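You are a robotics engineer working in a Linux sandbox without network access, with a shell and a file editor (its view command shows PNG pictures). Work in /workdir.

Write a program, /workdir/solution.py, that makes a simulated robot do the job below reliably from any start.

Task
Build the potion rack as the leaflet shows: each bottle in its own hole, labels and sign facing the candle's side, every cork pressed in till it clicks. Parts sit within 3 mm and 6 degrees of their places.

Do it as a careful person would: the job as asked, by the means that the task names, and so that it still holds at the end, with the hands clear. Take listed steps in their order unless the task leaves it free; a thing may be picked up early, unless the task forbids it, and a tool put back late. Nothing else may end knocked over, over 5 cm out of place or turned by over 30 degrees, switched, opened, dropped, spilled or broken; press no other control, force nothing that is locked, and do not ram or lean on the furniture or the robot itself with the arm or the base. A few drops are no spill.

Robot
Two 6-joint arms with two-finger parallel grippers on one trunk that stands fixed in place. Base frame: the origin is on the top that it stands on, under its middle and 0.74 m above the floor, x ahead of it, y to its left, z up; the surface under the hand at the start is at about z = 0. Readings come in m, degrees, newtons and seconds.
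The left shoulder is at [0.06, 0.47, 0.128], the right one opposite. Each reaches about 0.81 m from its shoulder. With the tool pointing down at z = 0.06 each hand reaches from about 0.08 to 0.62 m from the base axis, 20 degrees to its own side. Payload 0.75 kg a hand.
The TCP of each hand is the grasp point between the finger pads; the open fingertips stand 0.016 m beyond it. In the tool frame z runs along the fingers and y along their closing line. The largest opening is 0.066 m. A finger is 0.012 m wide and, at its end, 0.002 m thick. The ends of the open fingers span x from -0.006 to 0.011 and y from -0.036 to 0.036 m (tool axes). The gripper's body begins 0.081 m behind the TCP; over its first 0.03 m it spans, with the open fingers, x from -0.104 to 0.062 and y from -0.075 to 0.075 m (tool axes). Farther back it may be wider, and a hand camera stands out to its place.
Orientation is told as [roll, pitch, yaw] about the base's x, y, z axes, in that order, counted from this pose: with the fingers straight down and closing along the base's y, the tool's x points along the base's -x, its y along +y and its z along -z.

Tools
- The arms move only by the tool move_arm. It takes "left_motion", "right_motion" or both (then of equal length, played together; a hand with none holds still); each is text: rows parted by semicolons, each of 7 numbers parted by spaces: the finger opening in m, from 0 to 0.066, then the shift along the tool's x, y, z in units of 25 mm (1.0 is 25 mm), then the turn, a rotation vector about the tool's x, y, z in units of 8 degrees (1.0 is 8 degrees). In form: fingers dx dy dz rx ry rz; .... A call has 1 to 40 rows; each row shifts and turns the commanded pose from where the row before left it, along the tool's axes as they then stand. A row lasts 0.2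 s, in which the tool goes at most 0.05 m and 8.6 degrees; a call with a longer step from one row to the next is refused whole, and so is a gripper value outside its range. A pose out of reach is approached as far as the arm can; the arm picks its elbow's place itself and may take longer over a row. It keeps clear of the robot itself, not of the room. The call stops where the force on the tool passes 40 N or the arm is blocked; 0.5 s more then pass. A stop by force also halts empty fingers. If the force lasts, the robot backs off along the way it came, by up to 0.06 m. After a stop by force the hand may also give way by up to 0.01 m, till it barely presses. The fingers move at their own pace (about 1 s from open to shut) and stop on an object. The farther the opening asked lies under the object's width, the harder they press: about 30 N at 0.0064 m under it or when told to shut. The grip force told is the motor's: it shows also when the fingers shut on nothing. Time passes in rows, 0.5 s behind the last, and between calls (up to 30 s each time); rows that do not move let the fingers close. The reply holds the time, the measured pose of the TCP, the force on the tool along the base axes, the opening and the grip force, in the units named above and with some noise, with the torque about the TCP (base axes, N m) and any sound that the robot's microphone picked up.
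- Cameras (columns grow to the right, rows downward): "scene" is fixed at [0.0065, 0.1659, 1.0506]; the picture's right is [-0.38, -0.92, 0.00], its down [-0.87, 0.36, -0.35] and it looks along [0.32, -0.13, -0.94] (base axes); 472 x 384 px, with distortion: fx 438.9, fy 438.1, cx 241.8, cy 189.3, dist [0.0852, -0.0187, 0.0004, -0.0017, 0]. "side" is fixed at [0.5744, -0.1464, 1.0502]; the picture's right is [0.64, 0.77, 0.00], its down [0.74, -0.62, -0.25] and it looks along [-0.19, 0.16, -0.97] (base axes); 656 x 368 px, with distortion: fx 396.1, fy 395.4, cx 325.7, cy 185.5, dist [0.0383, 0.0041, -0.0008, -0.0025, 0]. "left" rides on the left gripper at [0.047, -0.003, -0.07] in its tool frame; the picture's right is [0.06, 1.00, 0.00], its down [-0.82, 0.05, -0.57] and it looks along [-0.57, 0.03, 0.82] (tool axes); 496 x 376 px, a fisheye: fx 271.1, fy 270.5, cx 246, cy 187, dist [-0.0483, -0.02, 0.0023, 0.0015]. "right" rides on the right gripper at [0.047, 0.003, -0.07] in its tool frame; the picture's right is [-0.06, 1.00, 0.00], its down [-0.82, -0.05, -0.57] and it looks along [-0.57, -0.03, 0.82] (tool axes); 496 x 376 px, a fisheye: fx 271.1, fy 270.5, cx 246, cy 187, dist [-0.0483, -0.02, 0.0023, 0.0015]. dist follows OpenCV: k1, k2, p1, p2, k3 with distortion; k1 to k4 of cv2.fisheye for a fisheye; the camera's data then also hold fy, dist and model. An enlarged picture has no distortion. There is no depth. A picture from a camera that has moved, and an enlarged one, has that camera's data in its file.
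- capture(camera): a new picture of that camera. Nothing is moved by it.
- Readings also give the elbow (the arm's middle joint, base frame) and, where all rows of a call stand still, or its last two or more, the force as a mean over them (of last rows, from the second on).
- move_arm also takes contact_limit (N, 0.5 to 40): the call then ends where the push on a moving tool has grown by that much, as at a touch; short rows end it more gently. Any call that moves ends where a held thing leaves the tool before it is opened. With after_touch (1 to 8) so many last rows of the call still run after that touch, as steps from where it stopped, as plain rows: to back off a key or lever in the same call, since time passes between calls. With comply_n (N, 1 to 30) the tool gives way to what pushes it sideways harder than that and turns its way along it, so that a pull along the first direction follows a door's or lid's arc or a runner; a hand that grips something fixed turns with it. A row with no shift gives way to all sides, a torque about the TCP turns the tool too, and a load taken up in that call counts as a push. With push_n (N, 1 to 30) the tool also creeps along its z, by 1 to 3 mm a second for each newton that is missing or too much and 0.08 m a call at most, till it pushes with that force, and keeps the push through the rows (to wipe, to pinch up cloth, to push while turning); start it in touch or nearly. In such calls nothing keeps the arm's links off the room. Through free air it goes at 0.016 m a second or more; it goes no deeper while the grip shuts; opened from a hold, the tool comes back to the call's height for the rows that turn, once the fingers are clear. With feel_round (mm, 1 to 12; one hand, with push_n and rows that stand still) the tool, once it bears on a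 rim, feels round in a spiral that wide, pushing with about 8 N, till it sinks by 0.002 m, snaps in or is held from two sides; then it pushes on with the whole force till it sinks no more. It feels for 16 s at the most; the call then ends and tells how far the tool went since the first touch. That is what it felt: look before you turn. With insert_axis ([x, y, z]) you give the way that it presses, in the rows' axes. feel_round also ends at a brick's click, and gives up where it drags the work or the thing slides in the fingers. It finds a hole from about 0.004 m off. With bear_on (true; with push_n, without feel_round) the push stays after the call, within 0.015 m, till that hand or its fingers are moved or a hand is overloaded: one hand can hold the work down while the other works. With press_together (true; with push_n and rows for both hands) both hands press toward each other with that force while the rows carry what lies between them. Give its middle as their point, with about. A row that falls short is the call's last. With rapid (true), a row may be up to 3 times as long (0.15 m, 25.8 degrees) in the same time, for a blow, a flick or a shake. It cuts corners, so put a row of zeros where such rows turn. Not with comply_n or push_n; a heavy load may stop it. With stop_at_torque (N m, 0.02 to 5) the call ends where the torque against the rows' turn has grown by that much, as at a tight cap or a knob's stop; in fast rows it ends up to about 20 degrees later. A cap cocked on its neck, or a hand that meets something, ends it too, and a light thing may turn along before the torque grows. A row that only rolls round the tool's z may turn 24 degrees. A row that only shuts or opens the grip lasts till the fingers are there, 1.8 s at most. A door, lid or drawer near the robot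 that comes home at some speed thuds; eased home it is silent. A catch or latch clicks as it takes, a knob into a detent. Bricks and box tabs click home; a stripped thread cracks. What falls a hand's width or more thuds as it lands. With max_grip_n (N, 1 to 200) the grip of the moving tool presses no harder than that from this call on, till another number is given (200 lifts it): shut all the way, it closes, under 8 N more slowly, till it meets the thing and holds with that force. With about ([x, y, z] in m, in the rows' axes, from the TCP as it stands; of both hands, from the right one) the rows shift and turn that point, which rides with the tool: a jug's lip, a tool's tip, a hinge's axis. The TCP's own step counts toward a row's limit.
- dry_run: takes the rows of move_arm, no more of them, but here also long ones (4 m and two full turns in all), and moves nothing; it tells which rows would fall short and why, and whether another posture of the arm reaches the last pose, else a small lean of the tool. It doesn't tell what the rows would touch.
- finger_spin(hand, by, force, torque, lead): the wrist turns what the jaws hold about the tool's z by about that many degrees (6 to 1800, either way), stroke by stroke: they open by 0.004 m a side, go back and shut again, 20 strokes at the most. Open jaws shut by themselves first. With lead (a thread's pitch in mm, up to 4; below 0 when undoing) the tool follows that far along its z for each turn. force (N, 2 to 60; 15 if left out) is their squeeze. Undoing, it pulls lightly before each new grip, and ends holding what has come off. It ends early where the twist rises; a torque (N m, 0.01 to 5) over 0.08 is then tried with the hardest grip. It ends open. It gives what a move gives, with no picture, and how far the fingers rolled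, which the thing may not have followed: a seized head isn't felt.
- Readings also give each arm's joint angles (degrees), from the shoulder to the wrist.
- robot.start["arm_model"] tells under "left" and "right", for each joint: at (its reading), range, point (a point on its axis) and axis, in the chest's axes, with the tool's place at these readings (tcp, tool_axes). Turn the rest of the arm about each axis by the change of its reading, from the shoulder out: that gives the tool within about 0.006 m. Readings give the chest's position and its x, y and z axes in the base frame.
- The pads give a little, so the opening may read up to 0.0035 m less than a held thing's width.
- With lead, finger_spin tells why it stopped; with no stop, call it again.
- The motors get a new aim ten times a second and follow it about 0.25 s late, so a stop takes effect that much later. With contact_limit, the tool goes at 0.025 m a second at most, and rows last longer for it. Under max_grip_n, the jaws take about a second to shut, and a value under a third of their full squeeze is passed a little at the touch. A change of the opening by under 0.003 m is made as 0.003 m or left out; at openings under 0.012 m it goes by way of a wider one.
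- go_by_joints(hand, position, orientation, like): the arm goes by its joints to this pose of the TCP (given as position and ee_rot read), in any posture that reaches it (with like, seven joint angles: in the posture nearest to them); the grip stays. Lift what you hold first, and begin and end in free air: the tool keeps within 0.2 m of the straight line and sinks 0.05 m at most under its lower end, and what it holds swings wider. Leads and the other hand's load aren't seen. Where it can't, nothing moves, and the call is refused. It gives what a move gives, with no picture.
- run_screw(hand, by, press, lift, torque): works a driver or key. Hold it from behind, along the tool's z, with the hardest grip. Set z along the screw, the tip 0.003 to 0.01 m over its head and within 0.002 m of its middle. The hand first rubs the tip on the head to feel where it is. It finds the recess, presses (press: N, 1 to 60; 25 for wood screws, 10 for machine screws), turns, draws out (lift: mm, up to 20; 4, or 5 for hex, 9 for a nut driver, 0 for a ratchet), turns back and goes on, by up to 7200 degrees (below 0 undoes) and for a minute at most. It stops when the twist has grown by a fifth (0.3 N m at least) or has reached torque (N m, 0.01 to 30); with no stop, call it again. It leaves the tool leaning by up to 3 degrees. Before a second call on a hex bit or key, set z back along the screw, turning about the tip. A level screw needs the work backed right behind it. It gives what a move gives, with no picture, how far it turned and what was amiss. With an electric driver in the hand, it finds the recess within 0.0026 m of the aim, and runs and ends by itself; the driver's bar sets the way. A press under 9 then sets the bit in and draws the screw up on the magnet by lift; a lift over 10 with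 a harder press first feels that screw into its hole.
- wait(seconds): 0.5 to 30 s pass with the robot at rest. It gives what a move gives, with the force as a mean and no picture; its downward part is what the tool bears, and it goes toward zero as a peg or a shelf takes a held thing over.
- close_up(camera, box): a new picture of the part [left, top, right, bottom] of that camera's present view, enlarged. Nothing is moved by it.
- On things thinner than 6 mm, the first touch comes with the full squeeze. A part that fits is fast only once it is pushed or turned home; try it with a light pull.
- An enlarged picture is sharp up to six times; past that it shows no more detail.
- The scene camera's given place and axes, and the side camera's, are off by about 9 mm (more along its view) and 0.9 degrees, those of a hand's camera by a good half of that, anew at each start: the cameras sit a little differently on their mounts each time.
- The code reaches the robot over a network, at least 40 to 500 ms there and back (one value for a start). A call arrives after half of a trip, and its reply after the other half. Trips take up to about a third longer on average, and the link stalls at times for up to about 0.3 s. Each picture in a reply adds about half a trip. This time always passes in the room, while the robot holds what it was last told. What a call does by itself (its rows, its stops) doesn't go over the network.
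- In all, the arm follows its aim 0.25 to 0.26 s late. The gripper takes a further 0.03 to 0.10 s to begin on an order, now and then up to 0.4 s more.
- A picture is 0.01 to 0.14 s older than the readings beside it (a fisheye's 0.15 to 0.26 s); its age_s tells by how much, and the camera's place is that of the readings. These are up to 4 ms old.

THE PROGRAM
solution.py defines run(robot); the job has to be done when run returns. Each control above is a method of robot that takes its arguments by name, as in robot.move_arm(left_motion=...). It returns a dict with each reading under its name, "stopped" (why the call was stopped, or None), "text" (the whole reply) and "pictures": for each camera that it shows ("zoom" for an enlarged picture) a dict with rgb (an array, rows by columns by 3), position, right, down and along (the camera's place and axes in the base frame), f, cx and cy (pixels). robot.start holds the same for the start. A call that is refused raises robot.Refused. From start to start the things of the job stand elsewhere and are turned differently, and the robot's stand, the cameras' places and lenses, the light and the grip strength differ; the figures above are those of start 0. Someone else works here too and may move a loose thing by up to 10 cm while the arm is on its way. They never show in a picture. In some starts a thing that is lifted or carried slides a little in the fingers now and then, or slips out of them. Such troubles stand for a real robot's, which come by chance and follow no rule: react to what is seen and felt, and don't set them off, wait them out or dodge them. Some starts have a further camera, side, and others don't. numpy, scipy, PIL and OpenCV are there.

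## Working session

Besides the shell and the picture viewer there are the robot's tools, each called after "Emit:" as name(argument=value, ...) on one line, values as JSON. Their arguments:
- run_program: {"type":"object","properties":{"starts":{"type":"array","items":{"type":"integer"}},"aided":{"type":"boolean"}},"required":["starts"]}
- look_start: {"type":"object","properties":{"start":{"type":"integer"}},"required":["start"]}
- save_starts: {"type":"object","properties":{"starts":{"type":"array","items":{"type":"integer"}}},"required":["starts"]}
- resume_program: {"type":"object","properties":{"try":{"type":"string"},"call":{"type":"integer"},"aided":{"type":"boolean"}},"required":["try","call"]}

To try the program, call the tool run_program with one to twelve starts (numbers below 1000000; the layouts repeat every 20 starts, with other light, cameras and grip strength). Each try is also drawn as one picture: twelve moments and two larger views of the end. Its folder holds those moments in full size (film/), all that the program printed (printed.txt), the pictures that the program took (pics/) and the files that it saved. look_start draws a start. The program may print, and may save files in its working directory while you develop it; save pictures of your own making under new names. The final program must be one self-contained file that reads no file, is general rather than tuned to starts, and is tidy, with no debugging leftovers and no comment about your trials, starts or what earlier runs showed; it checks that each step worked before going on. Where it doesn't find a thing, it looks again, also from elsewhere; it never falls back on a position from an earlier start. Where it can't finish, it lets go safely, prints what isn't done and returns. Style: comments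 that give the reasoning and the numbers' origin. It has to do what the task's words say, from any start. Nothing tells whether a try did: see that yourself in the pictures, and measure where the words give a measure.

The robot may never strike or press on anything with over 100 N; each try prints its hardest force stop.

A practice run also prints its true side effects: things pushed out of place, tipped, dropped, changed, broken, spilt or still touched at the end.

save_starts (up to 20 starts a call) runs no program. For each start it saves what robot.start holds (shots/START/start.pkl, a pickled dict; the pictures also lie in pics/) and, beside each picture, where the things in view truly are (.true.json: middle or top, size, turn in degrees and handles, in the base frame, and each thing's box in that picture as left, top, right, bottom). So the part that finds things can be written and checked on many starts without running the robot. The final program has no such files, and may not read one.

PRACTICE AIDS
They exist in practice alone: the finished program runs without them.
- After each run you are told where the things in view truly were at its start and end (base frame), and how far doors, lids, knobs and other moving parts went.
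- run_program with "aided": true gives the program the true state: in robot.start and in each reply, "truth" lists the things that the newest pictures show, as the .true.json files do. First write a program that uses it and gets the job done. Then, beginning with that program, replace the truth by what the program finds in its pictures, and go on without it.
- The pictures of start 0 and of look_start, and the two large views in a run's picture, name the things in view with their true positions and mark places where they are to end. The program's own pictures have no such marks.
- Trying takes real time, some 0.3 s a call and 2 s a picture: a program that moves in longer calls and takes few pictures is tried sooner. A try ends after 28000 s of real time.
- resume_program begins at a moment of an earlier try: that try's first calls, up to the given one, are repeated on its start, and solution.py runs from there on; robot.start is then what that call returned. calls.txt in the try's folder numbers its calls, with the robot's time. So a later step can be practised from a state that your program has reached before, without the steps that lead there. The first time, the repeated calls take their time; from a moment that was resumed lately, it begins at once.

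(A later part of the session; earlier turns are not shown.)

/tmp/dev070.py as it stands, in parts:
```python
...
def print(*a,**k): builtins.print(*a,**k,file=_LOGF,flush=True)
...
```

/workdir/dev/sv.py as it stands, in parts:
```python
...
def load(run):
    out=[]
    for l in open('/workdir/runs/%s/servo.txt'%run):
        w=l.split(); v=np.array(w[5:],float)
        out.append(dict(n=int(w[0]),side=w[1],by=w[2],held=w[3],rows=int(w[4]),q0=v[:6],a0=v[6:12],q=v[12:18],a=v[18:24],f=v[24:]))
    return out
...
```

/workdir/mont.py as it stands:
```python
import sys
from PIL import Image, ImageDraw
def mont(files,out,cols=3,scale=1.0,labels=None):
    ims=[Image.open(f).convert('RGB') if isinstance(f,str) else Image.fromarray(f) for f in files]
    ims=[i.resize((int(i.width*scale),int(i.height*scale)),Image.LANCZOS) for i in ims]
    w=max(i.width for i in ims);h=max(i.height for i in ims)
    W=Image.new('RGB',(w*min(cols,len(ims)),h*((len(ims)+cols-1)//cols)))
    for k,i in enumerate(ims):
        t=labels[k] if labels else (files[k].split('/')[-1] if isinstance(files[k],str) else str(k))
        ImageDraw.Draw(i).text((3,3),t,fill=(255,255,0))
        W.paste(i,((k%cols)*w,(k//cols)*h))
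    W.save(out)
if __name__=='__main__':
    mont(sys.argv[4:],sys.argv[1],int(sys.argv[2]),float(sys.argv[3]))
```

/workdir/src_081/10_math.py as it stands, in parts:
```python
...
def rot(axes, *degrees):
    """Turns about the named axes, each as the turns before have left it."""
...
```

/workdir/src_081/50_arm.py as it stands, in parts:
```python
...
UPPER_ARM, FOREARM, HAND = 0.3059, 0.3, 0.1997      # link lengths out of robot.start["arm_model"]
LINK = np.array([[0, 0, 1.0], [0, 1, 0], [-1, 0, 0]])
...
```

```bash
cd /workdir && cat src/60_room.py src/80_job.py
```

```text
# ------------------------------------------------------------------ keeping clear of things

def skin(sections, step):
    """Points, about step mm apart, on the walls between four-cornered sections."""
    points = []
    for low, high in zip(sections, sections[1:]):
        for t in np.linspace(0, 1, 2 + int(np.abs(high - low).max() / step)):
            ring = low + t * (high - low)
            for a, b in zip(ring, np.roll(ring, -1, 0)):
                points += list(np.linspace(a, b, 1 + int(np.linalg.norm(b - a) / step), endpoint=False))
    return np.array(points) * MM


def box_skin(corners, step):
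    low, high = corners[:4], corners[4:]
    return skin([0 * low + low.mean(0), low, high, 0 * high + high.mean(0)], step)


# The gripper's body in the tool frame: rail, camera with its stalk, the larger camera housing, motor and wrist.
BODY = [block(30, 75, -102, -81), block(16, 10, -97, -72, 46), block(22, 30, -132, -86, -84),
        block(38, 30, -225, -102)]
BODY_POINTS = np.concatenate([box_skin(corners, 16) for corners in BODY])
BODY_ROOM = 7 * MM      # the body is farther from what the camera measures than the fingers are, and less well known
HAND_CORNERS = np.concatenate(BODY + [sections[-1] for sections in finger_sections(0.02)]) * MM
HAND_SHAPE = Shape().solid(np.concatenate(BODY + [block(8, 36, 15, 16)])).done()


@functools.lru_cache(maxsize=None)
def hand_points(opening):
    """Points on the hand, and how much more room than the fingertips each of them needs."""
    fingers = np.concatenate([skin(sections[k], step) for sections in finger_sections(opening)
                              for k, step in ((slice(0, 3), 9), (slice(2, 4), 4))])
    return np.r_[fingers, BODY_POINTS], np.r_[ramp(fingers[:, 2], 0, -0.06) * 3 * MM, [BODY_ROOM] * len(BODY_POINTS)]


def stands_shape():
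    """The robot's post and the feet of its arms."""
    s = Shape().lathe(52, 0, 52, 20).lathe(45, 0, 45, 900)
    for y in (-470, 470):
        s.solid(np.r_[np.c_[circle(115, 60, y), [0] * 32], np.c_[circle(80, 60, y), [170] * 32]][::4])
    return s.done()


def hems_shape():
    """The ground covered by the shirt and the napkin that lie off the board's ends, from the plinth."""
    shirt = (48, 378), (112, 448), (100, 560), (0, 600), (-90, 540), (-80, 475), (-35, 405), (-10, 392)
    napkin = (63, -354), (100, -378), (120, -500), (60, -575), (-20, -570), (-32, -400)
    return Shape().plate(shirt, -60, 0).plate(napkin, -60, 0).done()


STANDS, HEMS = (stands_shape(), np.eye(4)), hems_shape()


def furniture(plinth):
    """What stands fixed round the plinth, as (shape, pose)."""
    leaflet = Shape().solid([(x, y, z) for y in (-212, 212) for x, z in ((183, -21), (318, 246), (380, -21))])
    holders = Shape()
    for y in (-290, 290):
        holders.solid(block(21, 11, -13, -3, 125, y))
    for y in (-64, 64):
        holders.solid(block(10, 17, -13, -3, 135, y))
    for x, y in itertools.product((-30, 30), (-121, 121)):
        holders.solid(block(17, 4, -13, -5, x, y))
    for y in (-46, 46):
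        holders.solid(block(30, 4, -13, -5, -98, y))
    walls = Shape().solid(block(500, 50, -21, 900, 0, -655)).solid(block(50, 700, -21, 900, 450, 0))
    cloths = Shape().solid(block(70, 70, -21, 30, 0, 515)).solid(block(50, 60, -21, 20, 35, -510))
    fixed = leaflet.done(), holders.done(), walls.done(), cloths.done(), PLINTH
    return [(shape, plinth) for shape in fixed] + [STANDS, (BOARD, plinth @ BOARD_AT)]


class Obstacles:
    def __init__(self, things):
        self.things = [(shape, inv(T), *self.bounds(apply(T, shape.points))) for shape, T in things]

    @staticmethod
    def bounds(points, margin=0.03):
        return points.min(0) - margin, points.max(0) + margin

    def clearance(self, points, room=0.0):
        """The least distance from the points to the table or a thing, told up to about 2 cm."""
        room = np.broadcast_to(room, len(points))
        least, (low, high) = min(0.02, (points[:, 2] - room).min()), self.bounds(points, 0)
        for shape, back, start, end in self.things:
            if np.all(high > start) and np.all(low < end):
                near = np.all((points > start) & (points < end), axis=1)
                if near.any():
                    least = min(least, (shape.distance(apply(back, points[near])) - room[near]).min())
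        return least

    def hand(self, T, opening):
        points, room = hand_points(round(opening, 3))
        return self.clearance(apply(T, points), room)


def lifted(arm, T, height):
    """T brought up to a height, and moved sideways as far as the arm's limits demand."""
    steps = np.array(list(itertools.product(np.arange(-15, 16) * 0.01, repeat=2)))
    options = np.tile(raised(T, max(0, height - T[2, 3])), (len(steps), 1, 1))
    options[:, :2, 3] += steps
    return options[np.argmin(arm.strain(options) + 30 * np.linalg.norm(steps, axis=1))]


class Route:
    """Ways to a goal: straight up to a gate, across by the joints (which also unwinds the wrist) to another, and
    straight down. On the move the arm strays by up to 15 mm, so the room asked for grows to that away from the ends."""

    def __init__(self, arm, goal, obstacles):
        self.arm, self.obstacles = arm, obstacles
        self.ends = [(T, min(self.clearance(T), 12 * MM) - 1 * MM) for T in (arm.T, goal)]
        self.floor = min(3 * MM, *(room for _, room in self.ends)) - 1 * MM

    def clearance(self, T):
        arm, least = self.arm, self.obstacles.hand(T, self.arm.opening)
        return min(least, self.obstacles.clearance(apply(T @ arm.hold, arm.held.kind.skin))) if arm.held else least

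    def spare(self, poses):
        """The least share of the room asked for that there is, from the first pose that is within the arm's limits."""
        allowed, least = np.isfinite(self.arm.strain(np.array(poses), 0.25)), 1.0
        if not allowed[allowed.argmax():].all():
            return -math.inf
        for T in poses:
            asked = min(room + (distance_between(T, end) + degrees_between(T, end) * MM) / 4 for end, room in self.ends)
            least = min(least, (self.clearance(T) - self.floor) / (min(asked, 17 * MM) - self.floor))
        return least

    def gate(self, end, height):
        """The freest way between an end and a height, as (spare, pose up there)."""
        best, top = (-math.inf, end), lifted(self.arm, end, height)
        for x, y in [(0, 0), *circle(0.025)[::4], *circle(0.06)[::4]]:
            gate = shift(x, y) @ top
            if best[0] < 1 and self.arm.strain(gate) < math.inf:
                best = max(best, (self.spare(line(end, gate, 0.012, 7)), gate), key=lambda option: option[0])
        return best

    def by_joints(self, A, B):
        a, b = self.arm.backward(A), self.arm.backward(B)
        count = 1 + int(max(np.abs(b - a)[:3].max() / 3, np.abs(b - a).max() / 6))
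        return [self.arm.forward(a + (b - a) * (i + 1) / count) for i in range(count)]

    def options(self):
        """Ways from the most direct to the most roundabout, as (spare, legs)."""
        (start, _), (goal, _), gates = *self.ends, {}
        direct = self.by_joints(start, goal)
        yield self.spare(direct), [direct]
        for detour, height in itertools.product((False, True), (0.12, 0.16, 0.2, 0.24, 0.28, 0.32)):
            gates[height] = gates.get(height) or (self.gate(start, height), self.gate(goal, height))
            (up, A), (down, B) = gates[height]
            stops = [A, lifted(self.arm, self.arm.home, height), B] if detour else [A, B]
            across = [self.by_joints(*pair) for pair in zip(stops, stops[1:])]
            legs = [line(start, A, 0.02, 7), *across, line(B, goal, 0.015, 7)]
            yield min(up, down, self.spare(sum(across, []))), legs

    def legs(self):
        best = -math.inf, None
        for option in self.options():
            best = max(best, option, key=lambda option: option[0])
            if best[0] >= 1:
                break
        print(end='   route %.2f %s\n' % (best[0], [round(float(room) * 1000, 1) for _, room in self.ends]) * int(best[0] < 1))
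        if best[0] < 0.2:
            raise Failure("no free way for the " + self.arm.side + " hand")
        return best[1]

# ------------------------------------------------------------------ the job

def advance(bench, part):
    """Take a part one move nearer to its place."""
    if not bench.holder(part):
        if is_plugged(bench, part):
            return press_home(bench, part)
        if part.colour:
            read_label(bench, part)
        if is_engaged(bench, part) and part.label_known():
            check_placed(bench, part)
            accept(bench, part)
            if part.placed or is_plugged(bench, part):
                return
        try:
            move = next_move(bench, part)
        except Failure:
            part.lose()
            raise
        with move.arm.trying(move.start.T @ move.grasp.T):
            pick(bench, move, part)
    try:
        move = next_move(bench, part)
    except Failure:
        arm = bench.holder(part)
        lay_aside(bench, arm)
        return refind(bench, arm, part)
    with move.arm.trying(move.end.T @ move.grasp.T):
        (set_in if move.final else put_down)(bench, move)


def recover(bench):
    """Bring the record of what is where in line with what the fingers hold."""
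    for arm in bench.arms:
        arm.note(arm.robot.wait(seconds=0.5))
        if arm.held:
            arm.held.T = arm.T @ arm.hold
            if not arm.grips(arm.grasp.width):
                arm.held.lose()
                arm.held = None


def allot_corks(bench):
    """The corks are all alike: each bottle gets the one that lies most on its own side."""
    corks = [part for part in bench.parts if part.kind is CORK_KIND]
    for cork, T in zip(corks, sorted((cork.T for cork in corks), key=lambda T: 1 if T is None else -T[1, 3])):
        cork.T = T


def fit_part(bench, part):
    """Move a part till it is in its place. That takes up to three moves; the other turns are for mishaps."""
    for _ in range(14):
        if part.T is None:
            seek(bench, part)
        try:
            advance(bench, part)
        except Failure as failure:
            say("Trying anew:", failure)
            recover(bench)
        if part.placed:
            return
    raise Failure("the " + part.name + " could not be set in its place")


def build(bench):
    for part in bench.parts:
        if not part.placed:
            fit_part(bench, part)


def prepare(bench):
    """Learn the arms' errors and find all the parts."""
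    for arm in bench.arms:
        arm.sync()
        bench.go(arm, arm.home)
    calibrate(bench)
    search(bench, bench.plinth[:3, 3])
    allot_corks(bench)


def lay_aside(bench, arm):
    """Set what is held down on the freest spot of the board, as it hangs in the fingers."""
    part, T = arm.held, arm.T @ arm.hold
    spots, room = free_spots(bench, part)
    points = apply(T, part.shape.points)
    foot = np.r_[points[:, :2].mean(0), points[:, 2].min()]
    poses = [shift(*spot - foot) @ T for spot in spots]
    T = poses[np.argmin(arm.strain(poses @ inv(arm.hold)) - 200 * room)]
    bench.travel(arm, raised(T, HOVER) @ inv(arm.hold))
    lower(arm, arm.hold, T, 4 * MM)
    let_go(arm, 0.066, standoff(part, arm.grasp))


def park(bench):
    """Leave the hands empty and clear of the work."""
    for arm in sorted(bench.arms, key=lambda arm: not arm.held):
        for _ in range(3):
            try:
                if arm.held:
                    lay_aside(bench, arm)
                bench.go(arm, arm.home)
                break
            except (Failure, arm.robot.Refused) as failure:
                say("The", arm.side, "hand is held up:", failure)
                arm.sync()
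                arm.move(raised(arm.T, 0.04))


def run(robot):
    bench = Bench(robot)
    try:
        prepare(bench)
        build(bench)
    except (Failure, robot.Refused) as failure:
        say("Stopped:", failure)
        say("Not done:", ", ".join(part.name for part in bench.parts if not part.placed) or "everything")
    park(bench)
```

```bash
cd /workdir && cat src/50_arm.py
```

```text
# ------------------------------------------------------------------ the arms

CHEST = np.array([0, 0, 0.128])
UPPER_ARM, FOREARM, HAND = 0.3059, 0.3, 0.1997      # link lengths out of robot.start["arm_model"]
LINK = np.array([[0, 0, 1.0], [0, 1, 0], [-1, 0, 0]])
# Joints as used here: bearing, upper arm's rise, elbow's bend, forearm's roll, wrist's bend, hand's roll. The
# limits are the left arm's. They keep some degrees inside the arm's own, off the trunk (which the arm meets at a
# bearing of -77), and off the straight elbow and wrist, where control is lost.
LOWEST = np.array([-74, 14, 24, -150, 14, -168])
HIGHEST = np.array([120, 150, 155, 150, 120, 168])
ELBOW_ROOM = 0.07       # an elbow 0.1 m outside its shoulder would touch the wall beside the table
# How far the readings may be off (degrees, mm): joint zeros, sag under the links' weight, the stand, the camera.
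ERROR_SIZES = np.r_[[2.0] * 6, [1.0] * 7, 0.5, 0.5, 1.5, 10, 10, 4, [0.6] * 3, 5, 5, 7]
# By how many degrees each joint trails its command when it falls and when it rises; refined as the arm moves.
TRAIL = np.array([[-0.12, 0.1, -0.5, -0.15, -0.2, -0.2], [0.12, 1.8, 0.05, 0.15, 0.2, 0.2]])
YIELD = np.array([0.2, 0.2, 0.2, 1.4, 1.4, 1.4])        # degrees by which each joint gives way to 1 N m
BEARING = 15            # an upward force (N) that the joints' friction, which reads as up to 6 N, doesn't explain


class Failure(Exception):
    """A step did not work; whoever catches this looks again and tries anew, or gives up."""


def must(stopped):
    if stopped:
        raise Failure(stopped)


def camera_pose(picture):
    return pose(np.array([picture["right"], picture["down"], picture["along"]]).T, picture["position"])


class Arm:
    """One arm. The robot is told poses as its motors read them; all other poses here are true ones, got from the
    readings by way of a model of their errors."""

    def __init__(self, robot, side):
        self.robot, self.side, self.sign = robot, side, 1 if side == "left" else -1
        self.shoulder = CHEST + robot.start["arm_model"][side]["point"][1]
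        self.lens = robot.start["pictures"][side]
        self.errors, self.white = np.zeros(len(ERROR_SIZES)), np.ones(3)
        self.note(robot.start)
        self.aim, self.grip, self.trail = self.read, self.opening, TRAIL.copy()
        self.given_mount = inv(self.read) @ camera_pose(self.lens)
        self.home = pose(DOWN, (0.28, 0.37 * self.sign, 0.24))
        self.held = self.grasp = self.hold = None       # the part in the fingers, how it was taken, its pose there
        self.witnessing = None          # while this camera watches the other hand: from this arm's frame to that one's
        self.regrip = False             # whether the part is to be set down and taken anew
        self.shunned = []               # poses at which a step has failed

    def note(self, reply):
        self.reply = reply
        self.read = pose(rot("zyx", *reply[self.side + "_ee_rot"][::-1]) @ DOWN, reply[self.side + "_position"])
        self.q = self.backward(self.read)
        self.opening, self.force = reply[self.side + "_opening"], np.array(reply[self.side + "_contact_force"])

    def forward(self, q):
        """The pose that the robot reads at these joint readings."""
        elbow = self.shoulder + UPPER_ARM * rot("zy", q[0], -q[1])[:, 0]
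        wrist = elbow + FOREARM * rot("zy", q[0], q[2] - q[1])[:, 0]
        R = rot("zyxyx", q[0], q[2] - q[1], *q[3:]) @ LINK
        return pose(R, wrist + HAND * R[:, 2])

    def backward(self, T):
        """The joint readings for a pose, or for a stack of poses."""
        (x, y, z), tool = (T[..., :3, 3] - HAND * T[..., :3, 2] - self.shoulder).T, T[..., :3, :3].T
        cosine = (x * x + y * y + z * z - UPPER_ARM ** 2 - FOREARM ** 2) / (2 * UPPER_ARM * FOREARM)
        bearing, bend = np.arctan2(y, x), np.arccos(np.clip(cosine, -1, 1))
        rise = np.arctan2(z, np.hypot(x, y)) + np.arctan2(FOREARM * np.sin(bend), UPPER_ARM + FOREARM * np.cos(bend))
        c, s = np.cos(bearing), np.sin(bearing)
        out, side = c * tool[:, 0] + s * tool[:, 1], c * tool[:, 1] - s * tool[:, 0]
        c, s = np.cos(bend - rise), np.sin(bend - rise)
        along, up = c * out - s * tool[:, 2], s * out + c * tool[:, 2]      # the tool's axes in the forearm's
        return np.degrees([bearing, rise, bend, np.arctan2(side[2], -up[2]), np.arccos(np.clip(along[2], -1, 1)),
                           np.arctan2(along[1], -along[0])]).T

    def strain(self, T, leeway=0.0):
        """A cost that grows as joints near their limits, and is infinite past them by that share of their margins."""
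        q = self.backward(T) * (self.sign, 1, 1, 1, 1, 1)
        outward = UPPER_ARM * np.cos(np.radians(q[..., 1:2])) * np.sin(np.radians(q[..., :1]))
        spare = np.concatenate([np.minimum(q - LOWEST, HIGHEST - q) / (6, 20, 20, 20, 20, 20),
                                (ELBOW_ROOM - outward) / 0.03], -1)
        cost = np.sum(ramp(spare, 1, 0) ** 2, -1) + 2 * ramp(q[..., 2], 70, 24) ** 2
        for other in self.shunned:
            near = ramp(np.linalg.norm(T[..., :3, 3] - other[:3, 3], axis=-1), 0.03, 0.01)
            cost = cost + 2 * near * ramp(np.linalg.norm(T[..., :3, :3] - other[:3, :3], axis=(-2, -1)), 0.7, 0.2)
        return np.where(spare.min(-1) > -leeway, cost, math.inf)

    @contextlib.contextmanager
    def trying(self, T):
        """If a step at this pose fails, other poses are preferred from then on."""
        try:
            yield
        except Failure:
            self.shunned.append(T)
            raise

    def model(self, q, errors=None):
        """The tool's true pose at these joint readings. Each joint sags by the levers of the weights beyond it."""
        e = self.errors if errors is None else errors
        along, across = (self.forward(q)[:3, 2] @ rot("z", q[0]))[:2]
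        upper, fore = np.cos(np.radians([q[1], q[1] - q[2]]))
        sag = [0, e[6:9] @ (upper, fore, along), e[9:11] @ (fore, along), e[11] * across, e[12] * along, 0]
        R = turn(np.radians(e[13:16]))
        return pose(R, self.shoulder - R @ self.shoulder + e[16:19] * MM) @ self.forward(q + e[:6] + sag)

    def mount(self, errors=None):
        e = self.errors if errors is None else errors
        return nudge(self.given_mount, np.r_[np.radians(e[19:22]), e[22:] * MM])

    def to_read(self, T):
        """What the robot reads when its tool truly is at T."""
        R = T
        for _ in range(3):
            R = T @ inv(self.model(self.backward(R))) @ R
        return R

    @property
    def T(self):
        return self.model(self.q)

    def rows(self, aims):
        """The robot's text for taking the commanded pose through these poses, a row each."""
        steps = [inv(A) @ B for A, B in zip([self.aim] + aims, aims)]
        rows = [(self.grip, *step[:3, 3] / 0.025, *np.degrees(rotvec(step[:3, :3])) / 8) for step in steps]
        return {self.side + "_motion": "; ".join(" ".join(f"{x:.5f}" for x in row) for row in rows)}

    def reaches(self, T):
        """Whether the robot will go to a true pose. It stays up to 3 cm off its own body, so near that it is asked."""
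        if STANDS[0].distance(apply(T, HAND_CORNERS)).min() > 0.04:
            return True
        joints = np.linspace(self.backward(self.aim), self.joints_for(T @ shift(z=3 * MM)), 12)
        return "no clear posture" not in self.robot.dry_run(**self.rows([self.forward(q) for q in joints]))["text"]

    def play(self, aims, grip=None):
        """Take the commanded pose through these, in rows of allowed length. Tells why the robot stopped, if it did."""
        self.grip = float(np.clip(self.grip if grip is None else grip, 0, 0.066))
        aims = [T for A, B in zip([self.aim] + aims, aims) for T in line(A, B, 0.045, 8)]
        for i in range(0, len(aims), 40):
            self.note(self.robot.move_arm(**self.rows(aims[i:i + 40])))
            self.aim = aims[i:i + 40][-1]
            if self.reply["stopped"]:
                self.aim = self.read
                return self.reply["stopped"]
            if "out of reach" in self.reply["text"] or "measured one" in self.reply["text"]:
                self.sync()
                return "out of reach"
        return None

    def sync(self):
        """Make the commanded pose a known one: this is the only call that takes an absolute pose."""
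        angles = Rotation.from_matrix(self.read[:3, :3] @ DOWN).as_euler("xyz", degrees=True).tolist()
        self.aim = self.read
        self.note(self.robot.go_by_joints(hand=self.side, position=self.read[:3, 3].tolist(), orientation=angles))

    def drive(self, path, free=True):
        """Take the joints through these readings. Friction lets each trail its command, so the command leads by
        that much, in the direction in which the joint is going."""
        last, lead, aims = self.q, self.backward(self.aim) - self.q, []
        run = np.zeros(6)
        for i, q in enumerate(path):
            ahead = path[min(i + 2, len(path) - 1)] - last
            lead = np.where(np.abs(ahead) < 0.06, lead, np.where(ahead > 0, self.trail[1], self.trail[0]))
            run = np.where(run * (q - last) < 0, 0, run) + q - last
            aims.append(self.forward(q + lead))
            last = q
        stopped = self.play(aims + aims[-1:])
        lag = self.backward(self.aim) - self.q
        if not stopped and free:
            self.trail += 0.3 * np.array([run < -1, run > 1]) * np.clip(lag - self.trail, -0.8, 0.8)
        return stopped

    def joints_for(self, T):
        return self.backward(self.to_read(T))

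    def move(self, T, step=0.01, free=True):
        """Go straight to a true pose."""
        return self.drive([self.joints_for(P) for P in line(self.T, T, step, 5)], free)

    def follow(self, legs):
        """Go along lists of true poses, with a still row after each so that the corners aren't cut."""
        return self.drive([self.joints_for(T) for leg in legs for T in leg + leg[-1:] * (len(leg) > 1)])

    def levers(self, point, q):
        """How far a point of the tool frame moves for a degree of each joint."""
        at = apply(self.model(q), point)
        return np.array([apply(self.model(q + d), point) - at for d in 0.1 * np.eye(6)]).T / 0.1

    def joint_steps(self, point, target):
        """By how much the three big joints must turn to bring a point of the tool frame to a target."""
        q = self.q.copy()
        for _ in range(2):
            J = self.levers(point, q)[:, :3]
            q[:3] += np.linalg.solve(J, target - apply(self.model(q), point))
        return (q - self.q)[:3], J

    def pressing(self):
        """How far the command lies beyond the tool, past what friction explains. Each mm is about a newton."""
        lag = self.backward(self.aim) - self.q
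        return distance_between(self.forward(self.q + lag - lag.clip(*self.trail)), self.forward(self.q))

    def steer(self, point, target, within, height):
        """Bring a point of the tool frame to a target, within tolerances sideways and in height. Only the big
        joints are used, since those of the wrist stick and then jump by 2 mm."""
        for _ in range(16):
            error = target - apply(self.T, point)
            if math.hypot(*error[:2]) < within and abs(error[2]) < height or self.pressing() > 0.008:
                return
            steps, J = self.joint_steps(point, target)
            if abs(steps[1]) * np.linalg.norm(J[:, 1]) < height:     # the shoulder has the most slack: spare it
                steps = np.insert(np.linalg.lstsq(J[:, ::2] * [[1], [1], [0.2]], error * (1, 1, 0.2))[0], 1, 0)
            steps = np.r_[steps * (np.abs(steps) * np.linalg.norm(J, axis=0) > 0.5 * within), 0, 0, 0]
            aim, way = self.backward(self.aim), np.sign(steps)
            slack = np.maximum(way * (self.q + np.where(way > 0, self.trail[1], self.trail[0]) - aim), 0)
            if self.play([self.forward(aim + 0.7 * steps + 0.5 * way * slack)]):
                return

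    def push_joints(self, steps, rows=1, share=0.5):
        """Turn joints by small steps, and by a share of the slack if they aren't yet pulling that way."""
        aim, way = self.backward(self.aim), np.sign(steps)
        aim += share * way * np.maximum(way * (self.q + np.where(way > 0, self.trail[1], self.trail[0]) - aim), 0)
        return self.play([self.forward(aim + np.multiply(steps, (i + 1) / rows)) for i in range(rows)])

    def bear_down(self, point, spot, newtons):
        """Press down harder by so many newtons with a point of the tool, and keep it over a spot. Each joint is asked
        for just its share of a vertical force, since a command straight down would also drag sideways."""
        steps = -YIELD * np.degrees(self.levers(point, self.q)[2]) * newtons
        steps[:3] += 0.6 * self.joint_steps(point, np.r_[spot[:2], apply(self.T, point)[2]])[0]
        return self.push_joints(steps * (np.abs(steps) > 0.015), 2)

    def line_up(self, point, target, within, above):
        """Bring a point of the tool frame onto the arc along which the shoulder alone will lower it to a target, and
        about so far above that."""
        for _ in range(24):
            steps, J = self.joint_steps(point, target)
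            lever = np.linalg.norm(J, axis=0)
            steps[1] += above / lever[1]
            off = np.abs(steps) * np.linalg.norm(np.cross(J.T, J[:, 1] / lever[1]), axis=1) > within
            off[1] = steps[1] * lever[1] < -1.5 * MM or steps[1] * lever[1] > 0.7 * above
            if not off.any() or self.force[2] > BEARING:
                return
            must(self.push_joints(np.r_[0.7 * steps * off, 0, 0, 0]))

    def fingers(self, opening):
        self.play([self.aim] * 3, opening)

    def grips(self, width):
        """Whether something that wide is between the shut fingers; the pads give by 1 to 2 mm."""
        return abs(self.opening - width + 1.2 * MM) < min(3 * MM, 0.45 * width)

    def box_for(self, low, high):
        """The box in the fisheye picture whose corners, once undistorted, span from low to high (as tangents)."""
        lens = self.lens
        K = np.array([[lens["f"], 0, lens["cx"]], [0, lens["fy"], lens["cy"]], [0, 0, 1.0]])
        asked, size, dist = np.array([low, high]), np.array(lens["rgb"].shape[1::-1]), np.array(lens["dist"], float)
        for _ in range(6):
            box = cv2.fisheye.distortPoints(asked[None], K, dist)[0].clip([[0, 0], [30, 30]], [size - 30, size])
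            got = cv2.fisheye.undistortPoints(np.array([list(itertools.product(*box.T))]), K, dist)[0]
            asked += 0.5 * np.clip([low - got.min(0), high - got.max(0)], -0.3, 0.3)
        return np.r_[box[0], np.maximum(box[1], box[0] + 30)]

    def look(self, points=None, margin=0.0):
        """An enlarged picture of these points with a margin (m) round them, or of all that lies before the fingers."""
        self.note(self.robot.wait(seconds=0.5))         # the joints creep, so the readings must be fresh
        box = np.array([75, 0, 420, 200])
        if points is not None:
            local = apply(inv(self.T @ self.mount()), np.reshape(points, (-1, 3)))
            depth = np.maximum(local[:, 2:], 0.03)
            low, high = (((local[:, :2] + k * margin) / depth).clip((-1.3, -0.85), (1.3, 0.85)) for k in (-1, 1))
            box = self.box_for(low.min(0), high.max(0))
        picture = self.robot.close_up(camera=self.side, box=[int(x) for x in box])["pictures"]["zoom"]
        # The picture's axes are told more finely than the tool's, but its place has another bias than the tool's.
        self.q = self.backward(pose((camera_pose(picture) @ inv(self.given_mount))[:3, :3], self.read[:3, 3]))
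        # The shapes are good to 0.2 mm, which is to stay within a pixel.
        scale = 1.0 if points is None else min(1.0, 5000 * np.median(depth) / picture["f"])
        view = View(picture, self.T @ self.mount(), self.white, scale)
        view.side, view.q, view.opening, view.mount = self.side, self.q, self.opening, self.mount()
        return view

    def eye_on(self, point, R, distance, off=12):
        """The tool pose, turned as R, at which the camera has a point so many degrees off the tool's direction."""
        return pose(R, point - R @ (rot("y", -off)[:, 2] * distance + self.mount()[:3, 3]))
```

```bash
cd /workdir && ls runs/081_start64 | head -30; grep -n -i "blocked" -r runs/081_start64/*.txt | head; cat hooks.py 2>/dev/null | head -5; ls dev; cat build.py
```

```text
calls.txt
ck_blue_bottle.pkl
ck_calibrated.pkl
ck_candle.pkl
ck_cork_of_the_blue_bottle.pkl
ck_cork_of_the_green_bottle.pkl
ck_cork_of_the_purple_bottle.pkl
ck_cork_of_the_red_bottle.pkl
ck_found.pkl
ck_green_bottle.pkl
ck_left_end.pkl
ck_purple_bottle.pkl
ck_red_bottle.pkl
ck_right_end.pkl
ck_shelf.pkl
ck_sign.pkl
film
film.png
log
log.txt
ov
pics
printed.txt
servo.txt
solution.py
runs/081_start64/log.txt:452:   [1138] STOP stopped in row 25 (left hand): the arm was blocked (hand on something outside); the commanded pose is now the measured one
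a1.pkl
a1.py
a2.py
a3.py
a4.py
c1.py
c2.py
col.py
e1.py
e10.py
e11.py
e12.py
e13.py
e14.py
e15.py
e16.py
e17.py
e18.py
e19.py
e2.py
e3.py
e4.py
e5.py
e6.py
e7.py
e8.py
e9.py
ed.py
f1.py
g1.py
g2.py
hooks.py
kin.py
lib.py
m1.py
m2.py
meas.py
okbad.pkl
p1.py
p2.py
r1.py
r2.py
r3.py
r4.py
r5.py
r6.py
r9.py
rect.py
s1.py
s2.py
s3.py
s4.py
s5.py
s6.py
s7.py
s8.py
s9.py
seg.sh
st.py
stack.py
sv.py
t1.py
t2.py
t3.py
t4.py
t5.py
t6.py
unused.py
w1.py
x_base.py
import glob,sys,re
parts=[open(f).read() for f in sorted(glob.glob('/workdir/src/*.py'))]
if sys.argv[1:]==['final']:
    text=''.join(l for l in '\n'.join(parts).splitlines(True) if not re.match(r'\s*(print|snap)\(',l)).replace('say(','print(')
    compile(text,'solution.py','exec')
    for i,l in enumerate(text.split('\n')):
        if len(l)>120: print('long',i+1,len(l))
else:
    parts+=[open('/workdir/dev/'+f).read() for f in sys.argv[1:]]
    if 'hooks.py' in sys.argv: parts.append('run=guarded(run)\n')
    text='\n'.join(parts)
open('/workdir/solution.py','w').write(text)
```

```bash
cd /workdir && sed -n 440,460p runs/081_start64/log.txt | cut -c1-260; cat dev/hooks.py; head -3 runs/081_start64/servo.txt; sed -n 1130,1142p runs/081_start64/calls.txt | cut -c1-400; ls runs/081_start64/log | head
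```

```text
tile right [426. -69.  26.] 25 618
tile right [ 425. -189.   26.] 31 593
tile right [397.  21.  26.] 47 557
tile right [276. -98.  26.] 41 510
tile right [ 483. -370.   26.] 53 469
tile right [156. -37.  26.] 71 416
tile right [ 396. -129.   26.] 4 345
tile right [ 244. -307.   26.] 32 341
tile left [579. 260.  26.] 27 307
   tone sign [0.89 0.  ]
   tone sign [0.72 0.  ]
   inspect sign purple 0.13 0.93 [414.9 384.2   2.1] 90
   [1138] STOP stopped in row 25 (left hand): the arm was blocked (hand on something outside); the commanded pose is now the measured one
   [1138] ['the left wrist leant on something, up to 42 N', 'hardest press of base, trunk or arm so far: 42 N', 'stops so far: 1']
   [1139] ['the left wrist leant on something, up to 16 N', 'hardest press of base, trunk or arm so far: 42 N', 'stops so far: 1']
   [1140] ['hardest press of base, trunk or arm so far: 42 N', 'stops so far: 1']
   [1141] ['hardest press of base, trunk or arm so far: 42 N', 'stops so far: 1']
tile right [  95. -246.   26.] 53 278
   [1143] ['hardest press of base, trunk or arm so far: 42 N', 'stops so far: 1']
   [1144] ['hardest press of base, trunk or arm so far: 42 N', 'stops so far: 1']
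tile right [ 456. -129.   26.] 4 225
import pickle, os, time
np.set_printoptions(precision=3,suppress=True,linewidth=200)
import builtins
_LOGF=open('log.txt','w')
def print(*a,**k): builtins.print(*a,**k,file=_LOGF,flush=True)
def say(*a):
    if 'anew' in a[0]: return print('  FAIL',SPY[0].n,str(a[1])[:110])
    builtins.print(*a); print(*a)
def fmt(d): return np.r_[np.degrees(d[:3]),d[3:]*1000].round(2)
class Spy:
    def __init__(s,robot,n=0): s.r=robot; s.n=n; s.start=robot.start; s.Refused=robot.Refused; s.truth={}; s.last=robot.start; n,s.n=s.n,0; s.watch(robot.start); s.n=n
    def watch(s,r):
        if 'left_position' in r: s.tcp=[np.array(r[k+'_position']) for k in('left','right')]
        for t in r.get('truth') or []:
            if re.search('shirt|napkin|cloth|towel',t['name']) or 'centre' not in t: continue
            c=np.array(t['centre']); old=s.truth.setdefault(t['name'],[])
            if min([np.linalg.norm(c-p) for p in s.__dict__.get('tcp',[])]+[9])<0.09 and c[2]>0.03: continue
            if not any(np.linalg.norm(c-o)<0.004 for o in old):
                old.append(c)
                if s.n>0: print('   [%d] TRUTH'%s.n,t['name'],(c*1000).round().tolist(),t['yaw'],t['tilt'])
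    def __getattr__(s,name):
        def call(**k):
            if s.n>2000: raise RuntimeError('too many calls')
            r=getattr(s.r,name)(**k); s.n+=1; s.last=s.last if name=='dry_run' else r
            if name=='dry_run': print('   [%d] dry'%s.n,r['text'][:30],'no clear' in r['text']); return r
            s.watch(r)
            if r.get('stopped'): print('   [%d] STOP %s'%(s.n,r['stopped'][:150]))
            snd=[l for l in r['text'].split('\n') if not re.match(r'(clock|left|right|chest|[0-9.]+ times|taken)',l) and l.strip() and l!=r.get('stopped')]
            if snd: print('   [%d]'%s.n,str(snd)[:200])
            return r
        return call
SPY=[None]; FITS=[]
def draw(view,fits,label=''):
    im=np.clip(view.rgb,0,255).astype('u1').copy()
    for f in fits:
        k=0
        for o in f.outlines:
            if o.view is view:
                for p,ok in zip(view.project(apply(f.T,o.local)),f.found[k:k+len(o)]):
                    cv2.circle(im,tuple((p*8).astype(int).tolist()),7,(0,255,0) if ok else (255,0,255),-1,cv2.LINE_AA,3)
            k+=len(o)
    cv2.putText(im,label,(4,16),0,.55,(255,255,0),1,cv2.LINE_AA)
    return im
def snap(fit,label,view=None):
    os.makedirs('ov',exist_ok=True); FITS.append(0)
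    v=view or (fit.outlines[0].view if fit.outlines else None)
    if v is not None: cv2.imwrite('ov/%03d_%s.jpg'%(SPY[0].n,label.replace(' ','_')),draw(v,[fit] if fit else [],'%d %s %.2f'%(SPY[0].n,label,fit.support if fit else 0))[...,::-1])
def truth(name,near=None):
    tr=[t for t in (SPY[0].last.get('truth') or []) if name in t['name']]
    if near is not None: tr=sorted(tr,key=lambda t:np.linalg.norm(np.array(t['centre'])-near))[:1]
    return [(t['centre'],t['yaw'],t['tilt']) for t in tr]
def state_of(b):
    return dict(n=SPY[0].n,plinth=b.plinth,arms=[{k:(v.name if k=='held' and v is not None else tuple(v) if k=='grasp' and v is not None else v) for k,v in a.__dict__.items() if k not in('robot','calibration')} for a in b.arms],
        parts=[{k:v for k,v in p.__dict__.items() if k not in('kind','shape','hosts','place','turns')} for p in b.parts],extra=getattr(b,'extra',None))
def checkpoint(b,name):
    pickle.dump(state_of(b),open('ck_%s.pkl'%name,'wb')); print('CHECKPOINT',name,'call',SPY[0].n)
def restore(robot,path):
    S=pickle.load(open(path,'rb')); SPY[0]=robot=Spy(robot,S['n']); b=Bench.__new__(Bench); b.lay_out(S['plinth']); b.arms=[]; b.extra=S['extra']
    for p,d in zip(b.parts,S['parts']): p.__dict__.update(d)
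    for d in S['arms']:
        a=Arm.__new__(Arm); a.shunned=[]; a.regrip=False; a.__dict__.update(d); a.robot=robot; a.grasp=Grasp(*(d['grasp']+(False,))[:4]) if d.get('grasp') else None; a.held=([p for p in b.parts if p.name==d['held']]+[None])[0]; b.arms.append(a)
    return b
def part(b,name): return [p for p in b.parts if p.name==name][0]
def said(a): return ' | '.join(l for l in a.reply['text'].split('\n') if not re.match(r'(clock|left_|right_|chest)',l))[:300]
import re
_locate=locate; LOG=[]
def _name(s):
    for n,x in dict(PLINTH=PLINTH,SHELF=SHELF,END=END,SIGN=SIGN,CORK=CORK,CANDLE=CANDLE,BOARD=BOARD,BOTTLE=BOTTLE).items():
        if s is x: return n
    return s.__dict__
def locate(shape,guess,cov,views,others=(),starts=None,keep=3):
    f=_locate(shape,guess,cov,views,others,starts,keep)
    if not isinstance(_name(shape),str) and len(shape.edges)>2000 or shape is KIT: return f
    os.makedirs('log',exist_ok=True); LOG.append(0); import sys
    pickle.dump(dict(n=SPY[0].n,by=sys._getframe(1).f_code.co_name,shape=_name(shape),guess=guess,cov=cov,views=[(v.picture,v.T,v.white,v.scale) for v in views],others=[(_name(s),T) for s,T in others],starts=starts,keep=keep,T=f.T,support=f.support),open('log/%04d_%03d.pkl'%(len(LOG),SPY[0].n),'wb'))
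    return f

def profiled(f):
    def run(robot):
        import cProfile,pstats; p=cProfile.Profile()
        try: p.runcall(f,robot)
        finally: pstats.Stats(p,stream=open('prof.txt','w')).sort_stats('cumtime').print_stats(45)
    return run

def guarded(f):
    def run(robot):
        import traceback
        try: f(robot)
        except Exception as e:
            print(traceback.format_exc()); say('CRASH',repr(e)[:200],[(x.name,x.lineno) for x in traceback.extract_tb(e.__traceback__)[-4:]])
    return run

def verdict(b):
    if not SPY[0].start.get('truth'): return
    tr={}
    for cam in('scene','left','right'):
        for t in SPY[0].capture(camera=cam).get('truth') or []:
            if 'centre' in t: tr[t['name'],tuple(t['centre'])]=t
    pl=[t for t in tr.values() if 'plinth' in t['name']]
    P=pose(rot('z',pl[0]['yaw']+90),np.r_[pl[0]['centre'][:2],0.021]) if pl else b.plinth; out=[]; bad=0
    for p in b.parts:
        c=apply(P@p.place,p.shape.middle); ts=[t for t in tr.values() if p.kind.name in t['name']]
        if not ts: out.append(p.name[:3]+' unseen'); continue
        t=min(ts,key=lambda t:np.linalg.norm(t['centre']-c)); d=np.linalg.norm(t['centre']-c)*1000; yaw=0 if p.kind.round else abs((t['yaw']+90+180)%360-180)
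        bad+=d>3 or t['tilt']>6 or yaw>6
        out.append('%s %.1f/%d/%d'%(p.name[:3],d,t['tilt'],yaw))
    say('VERDICT','BAD' if bad else 'ok',SPY[0].n,round(time.process_time())); print(' '.join(out))

_play=Arm.play; _SERVO=open('servo.txt','w')
def _logged(self,aims,grip=None,**o):
    import sys
    q0,a0=self.q.copy(),self.backward(self.aim); r=_play(self,aims,grip,**o); f=sys._getframe(1)
    builtins.print(SPY[0].n,self.side,'/'.join(x.f_code.co_name for x in(f.f_back.f_back,f.f_back,f)),self.held.kind.name if self.held else '-',len(aims),*np.r_[q0,a0,self.q,self.backward(self.aim),self.force].round(3),file=_SERVO,flush=True)
    return r
Arm.play=_logged

def _after(f,g):
    def h(*a):
        r=f(*a); g(*a); return r
    return h
fit_part=_after(fit_part,lambda b,p:checkpoint(b,p.name.replace(' ','_')))
calibrate=_after(calibrate,lambda b:checkpoint(b,'calibrated'))
allot_corks=_after(allot_corks,lambda b:checkpoint(b,'found'))
park=_after(park,verdict)
_run=run
def run(robot):
    SPY[0]=Spy(robot); _run(SPY[0])
2 right go/follow/drive - 13 50.571 68.823 67.747 0.017 91.998 50.468 50.616 68.961 67.666 -0.073 92.012 50.511 24.539 101.488 98.293 -0.025 92.657 24.437 24.324 102.753 98.831 -0.09 92.187 24.244 4.6 2.4 2.0
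4 left go/follow/drive - 18 -51.761 61.354 50.944 0.088 101.488 -51.74 -51.788 61.661 50.933 0.138 101.385 -51.76 -24.257 101.384 98.649 -0.059 92.379 -24.259 -24.324 102.753 98.831 0.051 91.973 -24.244 5.1 -1.7 3.3
5 right go/follow/drive - 17 24.539 101.488 98.293 -0.025 92.657 24.437 24.324 102.753 98.831 -0.09 92.187 24.244 68.259 77.083 77.915 -4.907 74.982 68.16 68.364 77.366 77.443 -4.954 74.29 68.073 -1.9 -6.5 -2.1
1130 1944.7 s close_up
1131 1950.5 s move_arm
1132 1953.5 s move_arm
1133 1954.7 s wait
1134 1954.9 s close_up
1135 1958.9 s move_arm
1136 1960.2 s wait
1137 1960.4 s close_up
1138 1968.0 s move_arm
1139 1974.0 s move_arm
1140 1979.0 s move_arm
1141 1980.2 s wait
1142 1980.4 s close_up
0001_017.pkl
0002_024.pkl
0003_065.pkl
0004_072.pkl
0005_106.pkl
0006_106.pkl
0007_106.pkl
0008_106.pkl
0009_106.pkl
0010_106.pkl
```

```bash
cd /workdir && grep -E "^(113[0-9]|114[0-1]) " runs/081_start64/servo.txt | cut -c1-330; cat runs/081_start64/printed.txt | tail -8 | cut -c1-300; ls runs/081_start64/ov | sed -n '/^11[2-4]/p'
```

```text
1131 right go/follow/drive - 23 -17.197 115.881 108.561 10.414 98.239 -92.523 -16.657 116.979 108.618 10.64 98.375 -91.636 24.415 100.441 98.196 0.344 91.611 27.825 25.164 100.349 97.097 0.356 91.931 28.98 -3.0 -1.9 -1.5
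1132 left go/follow/drive - 11 -24.458 100.74 98.886 1.779 93.243 -25.169 -24.875 102.164 98.881 1.925 93.511 -25.787 -33.152 76.033 74.342 6.818 84.943 -34.109 -33.909 76.296 73.71 7.284 84.704 -34.723 -4.5 2.8 -2.2
1135 left go/follow/drive - 13 -33.148 75.995 74.237 6.786 84.943 -34.047 -33.909 76.296 73.71 7.284 84.704 -34.723 -23.184 108.04 95.16 2.259 102.116 -23.919 -23.806 109.341 95.327 2.438 102.821 -24.282 4.6 -1.5 3.3
1138 left go/follow/drive - 25 -23.083 108.092 95.252 2.186 102.085 -23.887 -23.806 109.341 95.327 2.438 102.821 -24.282 10.972 68.376 53.907 -0.264 107.455 110.83 10.972 68.376 53.907 -0.264 107.455 110.83 -1.0 0.2 -0.6
1139 left go/follow/drive - 25 10.972 68.376 53.907 -0.264 107.455 110.83 10.972 68.376 53.907 -0.264 107.455 110.83 -26.104 101.813 99.112 2.82 92.884 -26.591 -25.213 102.294 98.919 2.007 93.517 -25.758 4.4 -1.4 3.6
1140 right go/follow/drive - 21 24.415 100.441 98.196 0.344 91.611 27.825 25.164 100.349 97.097 0.356 91.931 28.98 7.417 132.921 115.641 11.155 106.394 -86.295 11.529 133.1 115.361 11.04 106.275 -81.817 2.2 -0.3 2.9
VERDICT ok 1495 189
1121_tile.jpg
1124_tile.jpg
1127_tile.jpg
1130_tile.jpg
1134_tile.jpg
1137_inspect_sign.jpg
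1142_tile.jpg
1145_tile.jpg
1149_tile.jpg
114_inspect_cork.jpg
```

```bash
cd /workdir && cat dev/lib.py | head -40; cat dev/sv.py | head -30
```

```text
import glob,pickle,json,sys,os
sys.path.insert(0,'/workdir')
import numpy as np
np.set_printoptions(precision=4,suppress=True,linewidth=200)
for _f in sorted(glob.glob('/workdir/src/*.py')): exec(compile(open(_f).read(),_f,'exec'))
from mont import mont
def campose(c): return pose(np.array([c['right'],c['down'],c['along']]).T,c['position'])
def draw(view,fits,scale=1):
    im=np.clip(view.rgb,0,255).astype('u1').copy()
    if scale!=1: im=cv2.resize(im,None,fx=scale,fy=scale,interpolation=cv2.INTER_CUBIC)
    for f in fits:
        k=0
        for o in f.outlines:
            if o.view is view:
                for p,ok in zip(view.project(apply(f.T,o.local)),f.found[k:k+len(o)]):
                    cv2.circle(im,tuple(((p+.5)*scale*8-4).astype(int).tolist()),8,(0,255,0) if ok else (255,0,255),-1,cv2.LINE_AA,3)
            k+=len(o)
    return im
class FakeRobot:
    def __init__(s,start): s.start=start
def mkview(arm,q,opening,pic):
    v=View(pic,arm.model(q)@arm.mount(),arm.white); v.q,v.opening,v.mount,v.picture=q,opening,arm.mount(),pic; return v
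def fmt(d): return np.r_[np.degrees(d[:3]),d[3:]*1000].round(2)
def loadpic(f):
    from PIL import Image
    d=json.load(open(f.replace('.png','.json'))); d['rgb']=np.array(Image.open(f).convert('RGB')); return d
def loadarm(ck,i):
    S=pickle.load(open(ck,'rb')); a=Arm.__new__(Arm); a.__dict__.update(S['arms'][i]); return a,S
def _shape(n):
    if isinstance(n,str): return BOTTLE if n in COLOURS else globals()[n]
    s=Shape(); s.__dict__.update(n); return s
def loadlog(run,pred=lambda d:True):
    out=[]
    for f in sorted(glob.glob('/workdir/runs/%s/log/*.pkl'%run)):
        d=pickle.load(open(f,'rb')); d['name']=d['shape'] if isinstance(d['shape'],str) else 'other'
        if pred(d):
            d['shape']=_shape(d['shape']); d['views']=[View(*v) for v in d['views']]; d['others']=[(_shape(n),T) for n,T in d['others']]; out.append(d)
    return out
def unpk(t):
    v=View(*t[:4]); v.opening,v.mount,v.side=t[4:7]; return v
import sys,numpy as np
np.set_printoptions(precision=2,suppress=True,linewidth=200,sign=' ')
def load(run):
    out=[]
    for l in open('/workdir/runs/%s/servo.txt'%run):
        w=l.split(); v=np.array(w[5:],float)
        out.append(dict(n=int(w[0]),side=w[1],by=w[2],held=w[3],rows=int(w[4]),q0=v[:6],a0=v[6:12],q=v[12:18],a=v[18:24],f=v[24:]))
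    return out
if __name__=='__main__':
    for d in load(sys.argv[1]):
        if int(sys.argv[2])<=d['n']<=int(sys.argv[3]):
            f=lambda v:' '.join('%5.2f'%x for x in v)
            print(d['n'],d['by'].split('/')[1][:7].ljust(7),'da',f(d['a']-d['a0']),'| dq',f(d['q']-d['q0']),'| lag',f(d['a']-d['q']))
```

```bash
cd /workdir && cat > dev/w2.py <<'E'
import sys,glob; sys.path.insert(0,'/workdir/dev')
from lib import *
import sv
W={'left':[],'right':[]}
for f in sorted(glob.glob('/workdir/runs/0[6-8]*_start*/servo.txt')):
    run=f.split('/')[-2]
    try: L=sv.load(run)
    except Exception as e: continue
    for d in L:
        q=d['q']; s=1 if d['side']=='left' else -1
        sh=np.array([0.06,0.47*s,0.128])
        el=sh+UPPER_ARM*rot('zy',q[0],-q[1])[:,0]; wr=el+FOREARM*rot('zy',q[0],q[2]-q[1])[:,0]
        R=rot("zyxyx", q[0], q[2] - q[1], *q[3:]) @ LINK
        W[d['side']].append((run,d['n'],wr,wr+HAND*R[:,2],d['by']))
for s in W:
    a=sorted(W[s],key=lambda w:-abs(w[2][1]))
    print(s,len(a))
    for w in a[:25]: print(w[0],w[1],w[2].round(3),w[3].round(3),w[4])
E
python3 dev/w2.py; ls runs/081_start64/film
```

```text
left 9347
077_start33 1200 [ 0.39  0.63  0.49] [ 0.39  0.62  0.29] go/follow/drive
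077_start33 1160 [ 0.39  0.61  0.49] [ 0.38  0.6   0.29] go/follow/drive
069_start32 899 [ 0.12  0.59  0.46] [ 0.1   0.58  0.26] go/follow/drive
077_start33 1016 [ 0.11  0.56  0.47] [ 0.12  0.55  0.27] go/follow/drive
081_start64 1138 [ 0.46  0.55  0.49] [ 0.45  0.54  0.29] go/follow/drive
077_start33 1008 [ 0.35  0.54  0.44] [ 0.38  0.53  0.24] go/follow/drive
064_start34 627 [ 0.38  0.54  0.39] [ 0.36  0.47  0.2 ] go/follow/drive
069_start32 895 [ 0.18  0.54  0.47] [ 0.18  0.52  0.27] go/follow/drive
081_start65 149 [ 0.41  0.53  0.4 ] [ 0.39  0.46  0.21] go/follow/drive
077_start33 915 [ 0.36  0.53  0.48] [ 0.34  0.54  0.28] go/follow/drive
070_start38 184 [ 0.28  0.52  0.41] [ 0.29  0.47  0.22] go/follow/drive
077_start33 1050 [ 0.26  0.51  0.44] [ 0.29  0.5   0.24] go/follow/drive
064_start34 770 [ 0.17  0.51  0.46] [ 0.18  0.5   0.27] go/follow/drive
069_start45 117 [ 0.38  0.51  0.34] [ 0.36  0.43  0.15] go/follow/drive
064_start28 169 [ 0.28  0.5   0.34] [ 0.28  0.42  0.16] go/follow/drive
077_start33 865 [ 0.2   0.49  0.48] [ 0.21  0.51  0.28] go/follow/drive
064_start34 937 [ 0.42  0.49  0.51] [ 0.44  0.47  0.31] go/follow/drive
081_start64 1245 [ 0.19  0.49  0.44] [ 0.19  0.47  0.24] go/follow/drive
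081_start64 1174 [ 0.17  0.49  0.43] [ 0.16  0.46  0.24] go/follow/drive
064_start34 842 [ 0.14  0.49  0.44] [ 0.18  0.47  0.25] go/follow/drive
077_start33 949 [ 0.12  0.48  0.47] [ 0.15  0.42  0.29] go/follow/drive
064_start34 699 [ 0.4   0.48  0.49] [ 0.46  0.47  0.29] go/follow/drive
064_start34 927 [ 0.5   0.48  0.5 ] [ 0.54  0.47  0.3 ] go/follow/drive
064_start34 722 [ 0.33  0.48  0.48] [ 0.32  0.47  0.28] go/follow/drive
064_start34 924 [ 0.11  0.48  0.5 ] [ 0.16  0.46  0.31] go/follow/drive
right 16457
081_start64 1169 [ 0.11 -0.58  0.45] [ 0.14 -0.56  0.25] go/follow/drive
064_start24 457 [ 0.34 -0.56  0.22] [ 0.27 -0.47  0.06] go/follow/drive
081_start61 959 [ 0.46 -0.56  0.2 ] [ 0.46 -0.42  0.06] go/follow/drive
081_start64 1181 [ 0.13 -0.56  0.47] [ 0.14 -0.55  0.27] go/follow/drive
069_start32 908 [ 0.1  -0.56  0.47] [ 0.09 -0.56  0.27] go/follow/drive
081_start64 1093 [ 0.36 -0.56  0.48] [ 0.34 -0.55  0.28] go/follow/drive
081_start64 1235 [ 0.1  -0.56  0.47] [ 0.18 -0.55  0.29] go/follow/drive
081_start64 1367 [ 0.32 -0.55  0.5 ] [ 0.36 -0.55  0.3 ] go/follow/drive
081_start61 962 [ 0.46 -0.55  0.18] [ 0.46 -0.41  0.05] pick/move/drive
081_start64 1070 [ 0.4  -0.55  0.49] [ 0.46 -0.55  0.3 ] go/follow/drive
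064_start24 460 [ 0.34 -0.55  0.21] [ 0.26 -0.46  0.05] pick/move/drive
081_start64 522 [ 0.35 -0.55  0.22] [ 0.27 -0.47  0.06] go/follow/drive
069_start32 738 [ 0.47 -0.55  0.49] [ 0.53 -0.55  0.3 ] go/follow/drive
081_start64 525 [ 0.34 -0.55  0.21] [ 0.26 -0.46  0.05] pick/move/drive
081_start64 1218 [ 0.14 -0.55  0.47] [ 0.14 -0.54  0.27] go/follow/drive
081_start64 1212 [ 0.32 -0.54  0.44] [ 0.35 -0.53  0.24] go/follow/drive
069_start21 1043 [ 0.46 -0.54  0.21] [ 0.47 -0.41  0.06] go/follow/drive
081_start61 969 [ 0.46 -0.54  0.16] [ 0.46 -0.39  0.02] advance/pick/fingers
081_start61 970 [ 0.46 -0.54  0.2 ] [ 0.46 -0.39  0.06] pick/move/drive
064_start24 461 [ 0.33 -0.54  0.18] [ 0.24 -0.45  0.03] pick/move/drive
081_start61 968 [ 0.46 -0.54  0.16] [ 0.47 -0.39  0.02] advance/pick/steer
081_start64 529 [ 0.33 -0.54  0.22] [ 0.25 -0.45  0.06] pick/move/drive
064_start24 462 [ 0.33 -0.53  0.18] [ 0.24 -0.45  0.02] advance/pick/steer
081_start64 526 [ 0.33 -0.53  0.18] [ 0.24 -0.45  0.03] pick/move/drive
081_start64 527 [ 0.33 -0.53  0.18] [ 0.24 -0.44  0.03] advance/pick/steer
00_0s.png
01_49s.png
02_148s.png
03_261s.png
04_418s.png
05_637s.png
06_978s.png
07_1202s.png
08_1477s.png
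09_1822s.png
10_2488s.png
11_2754s.png
```

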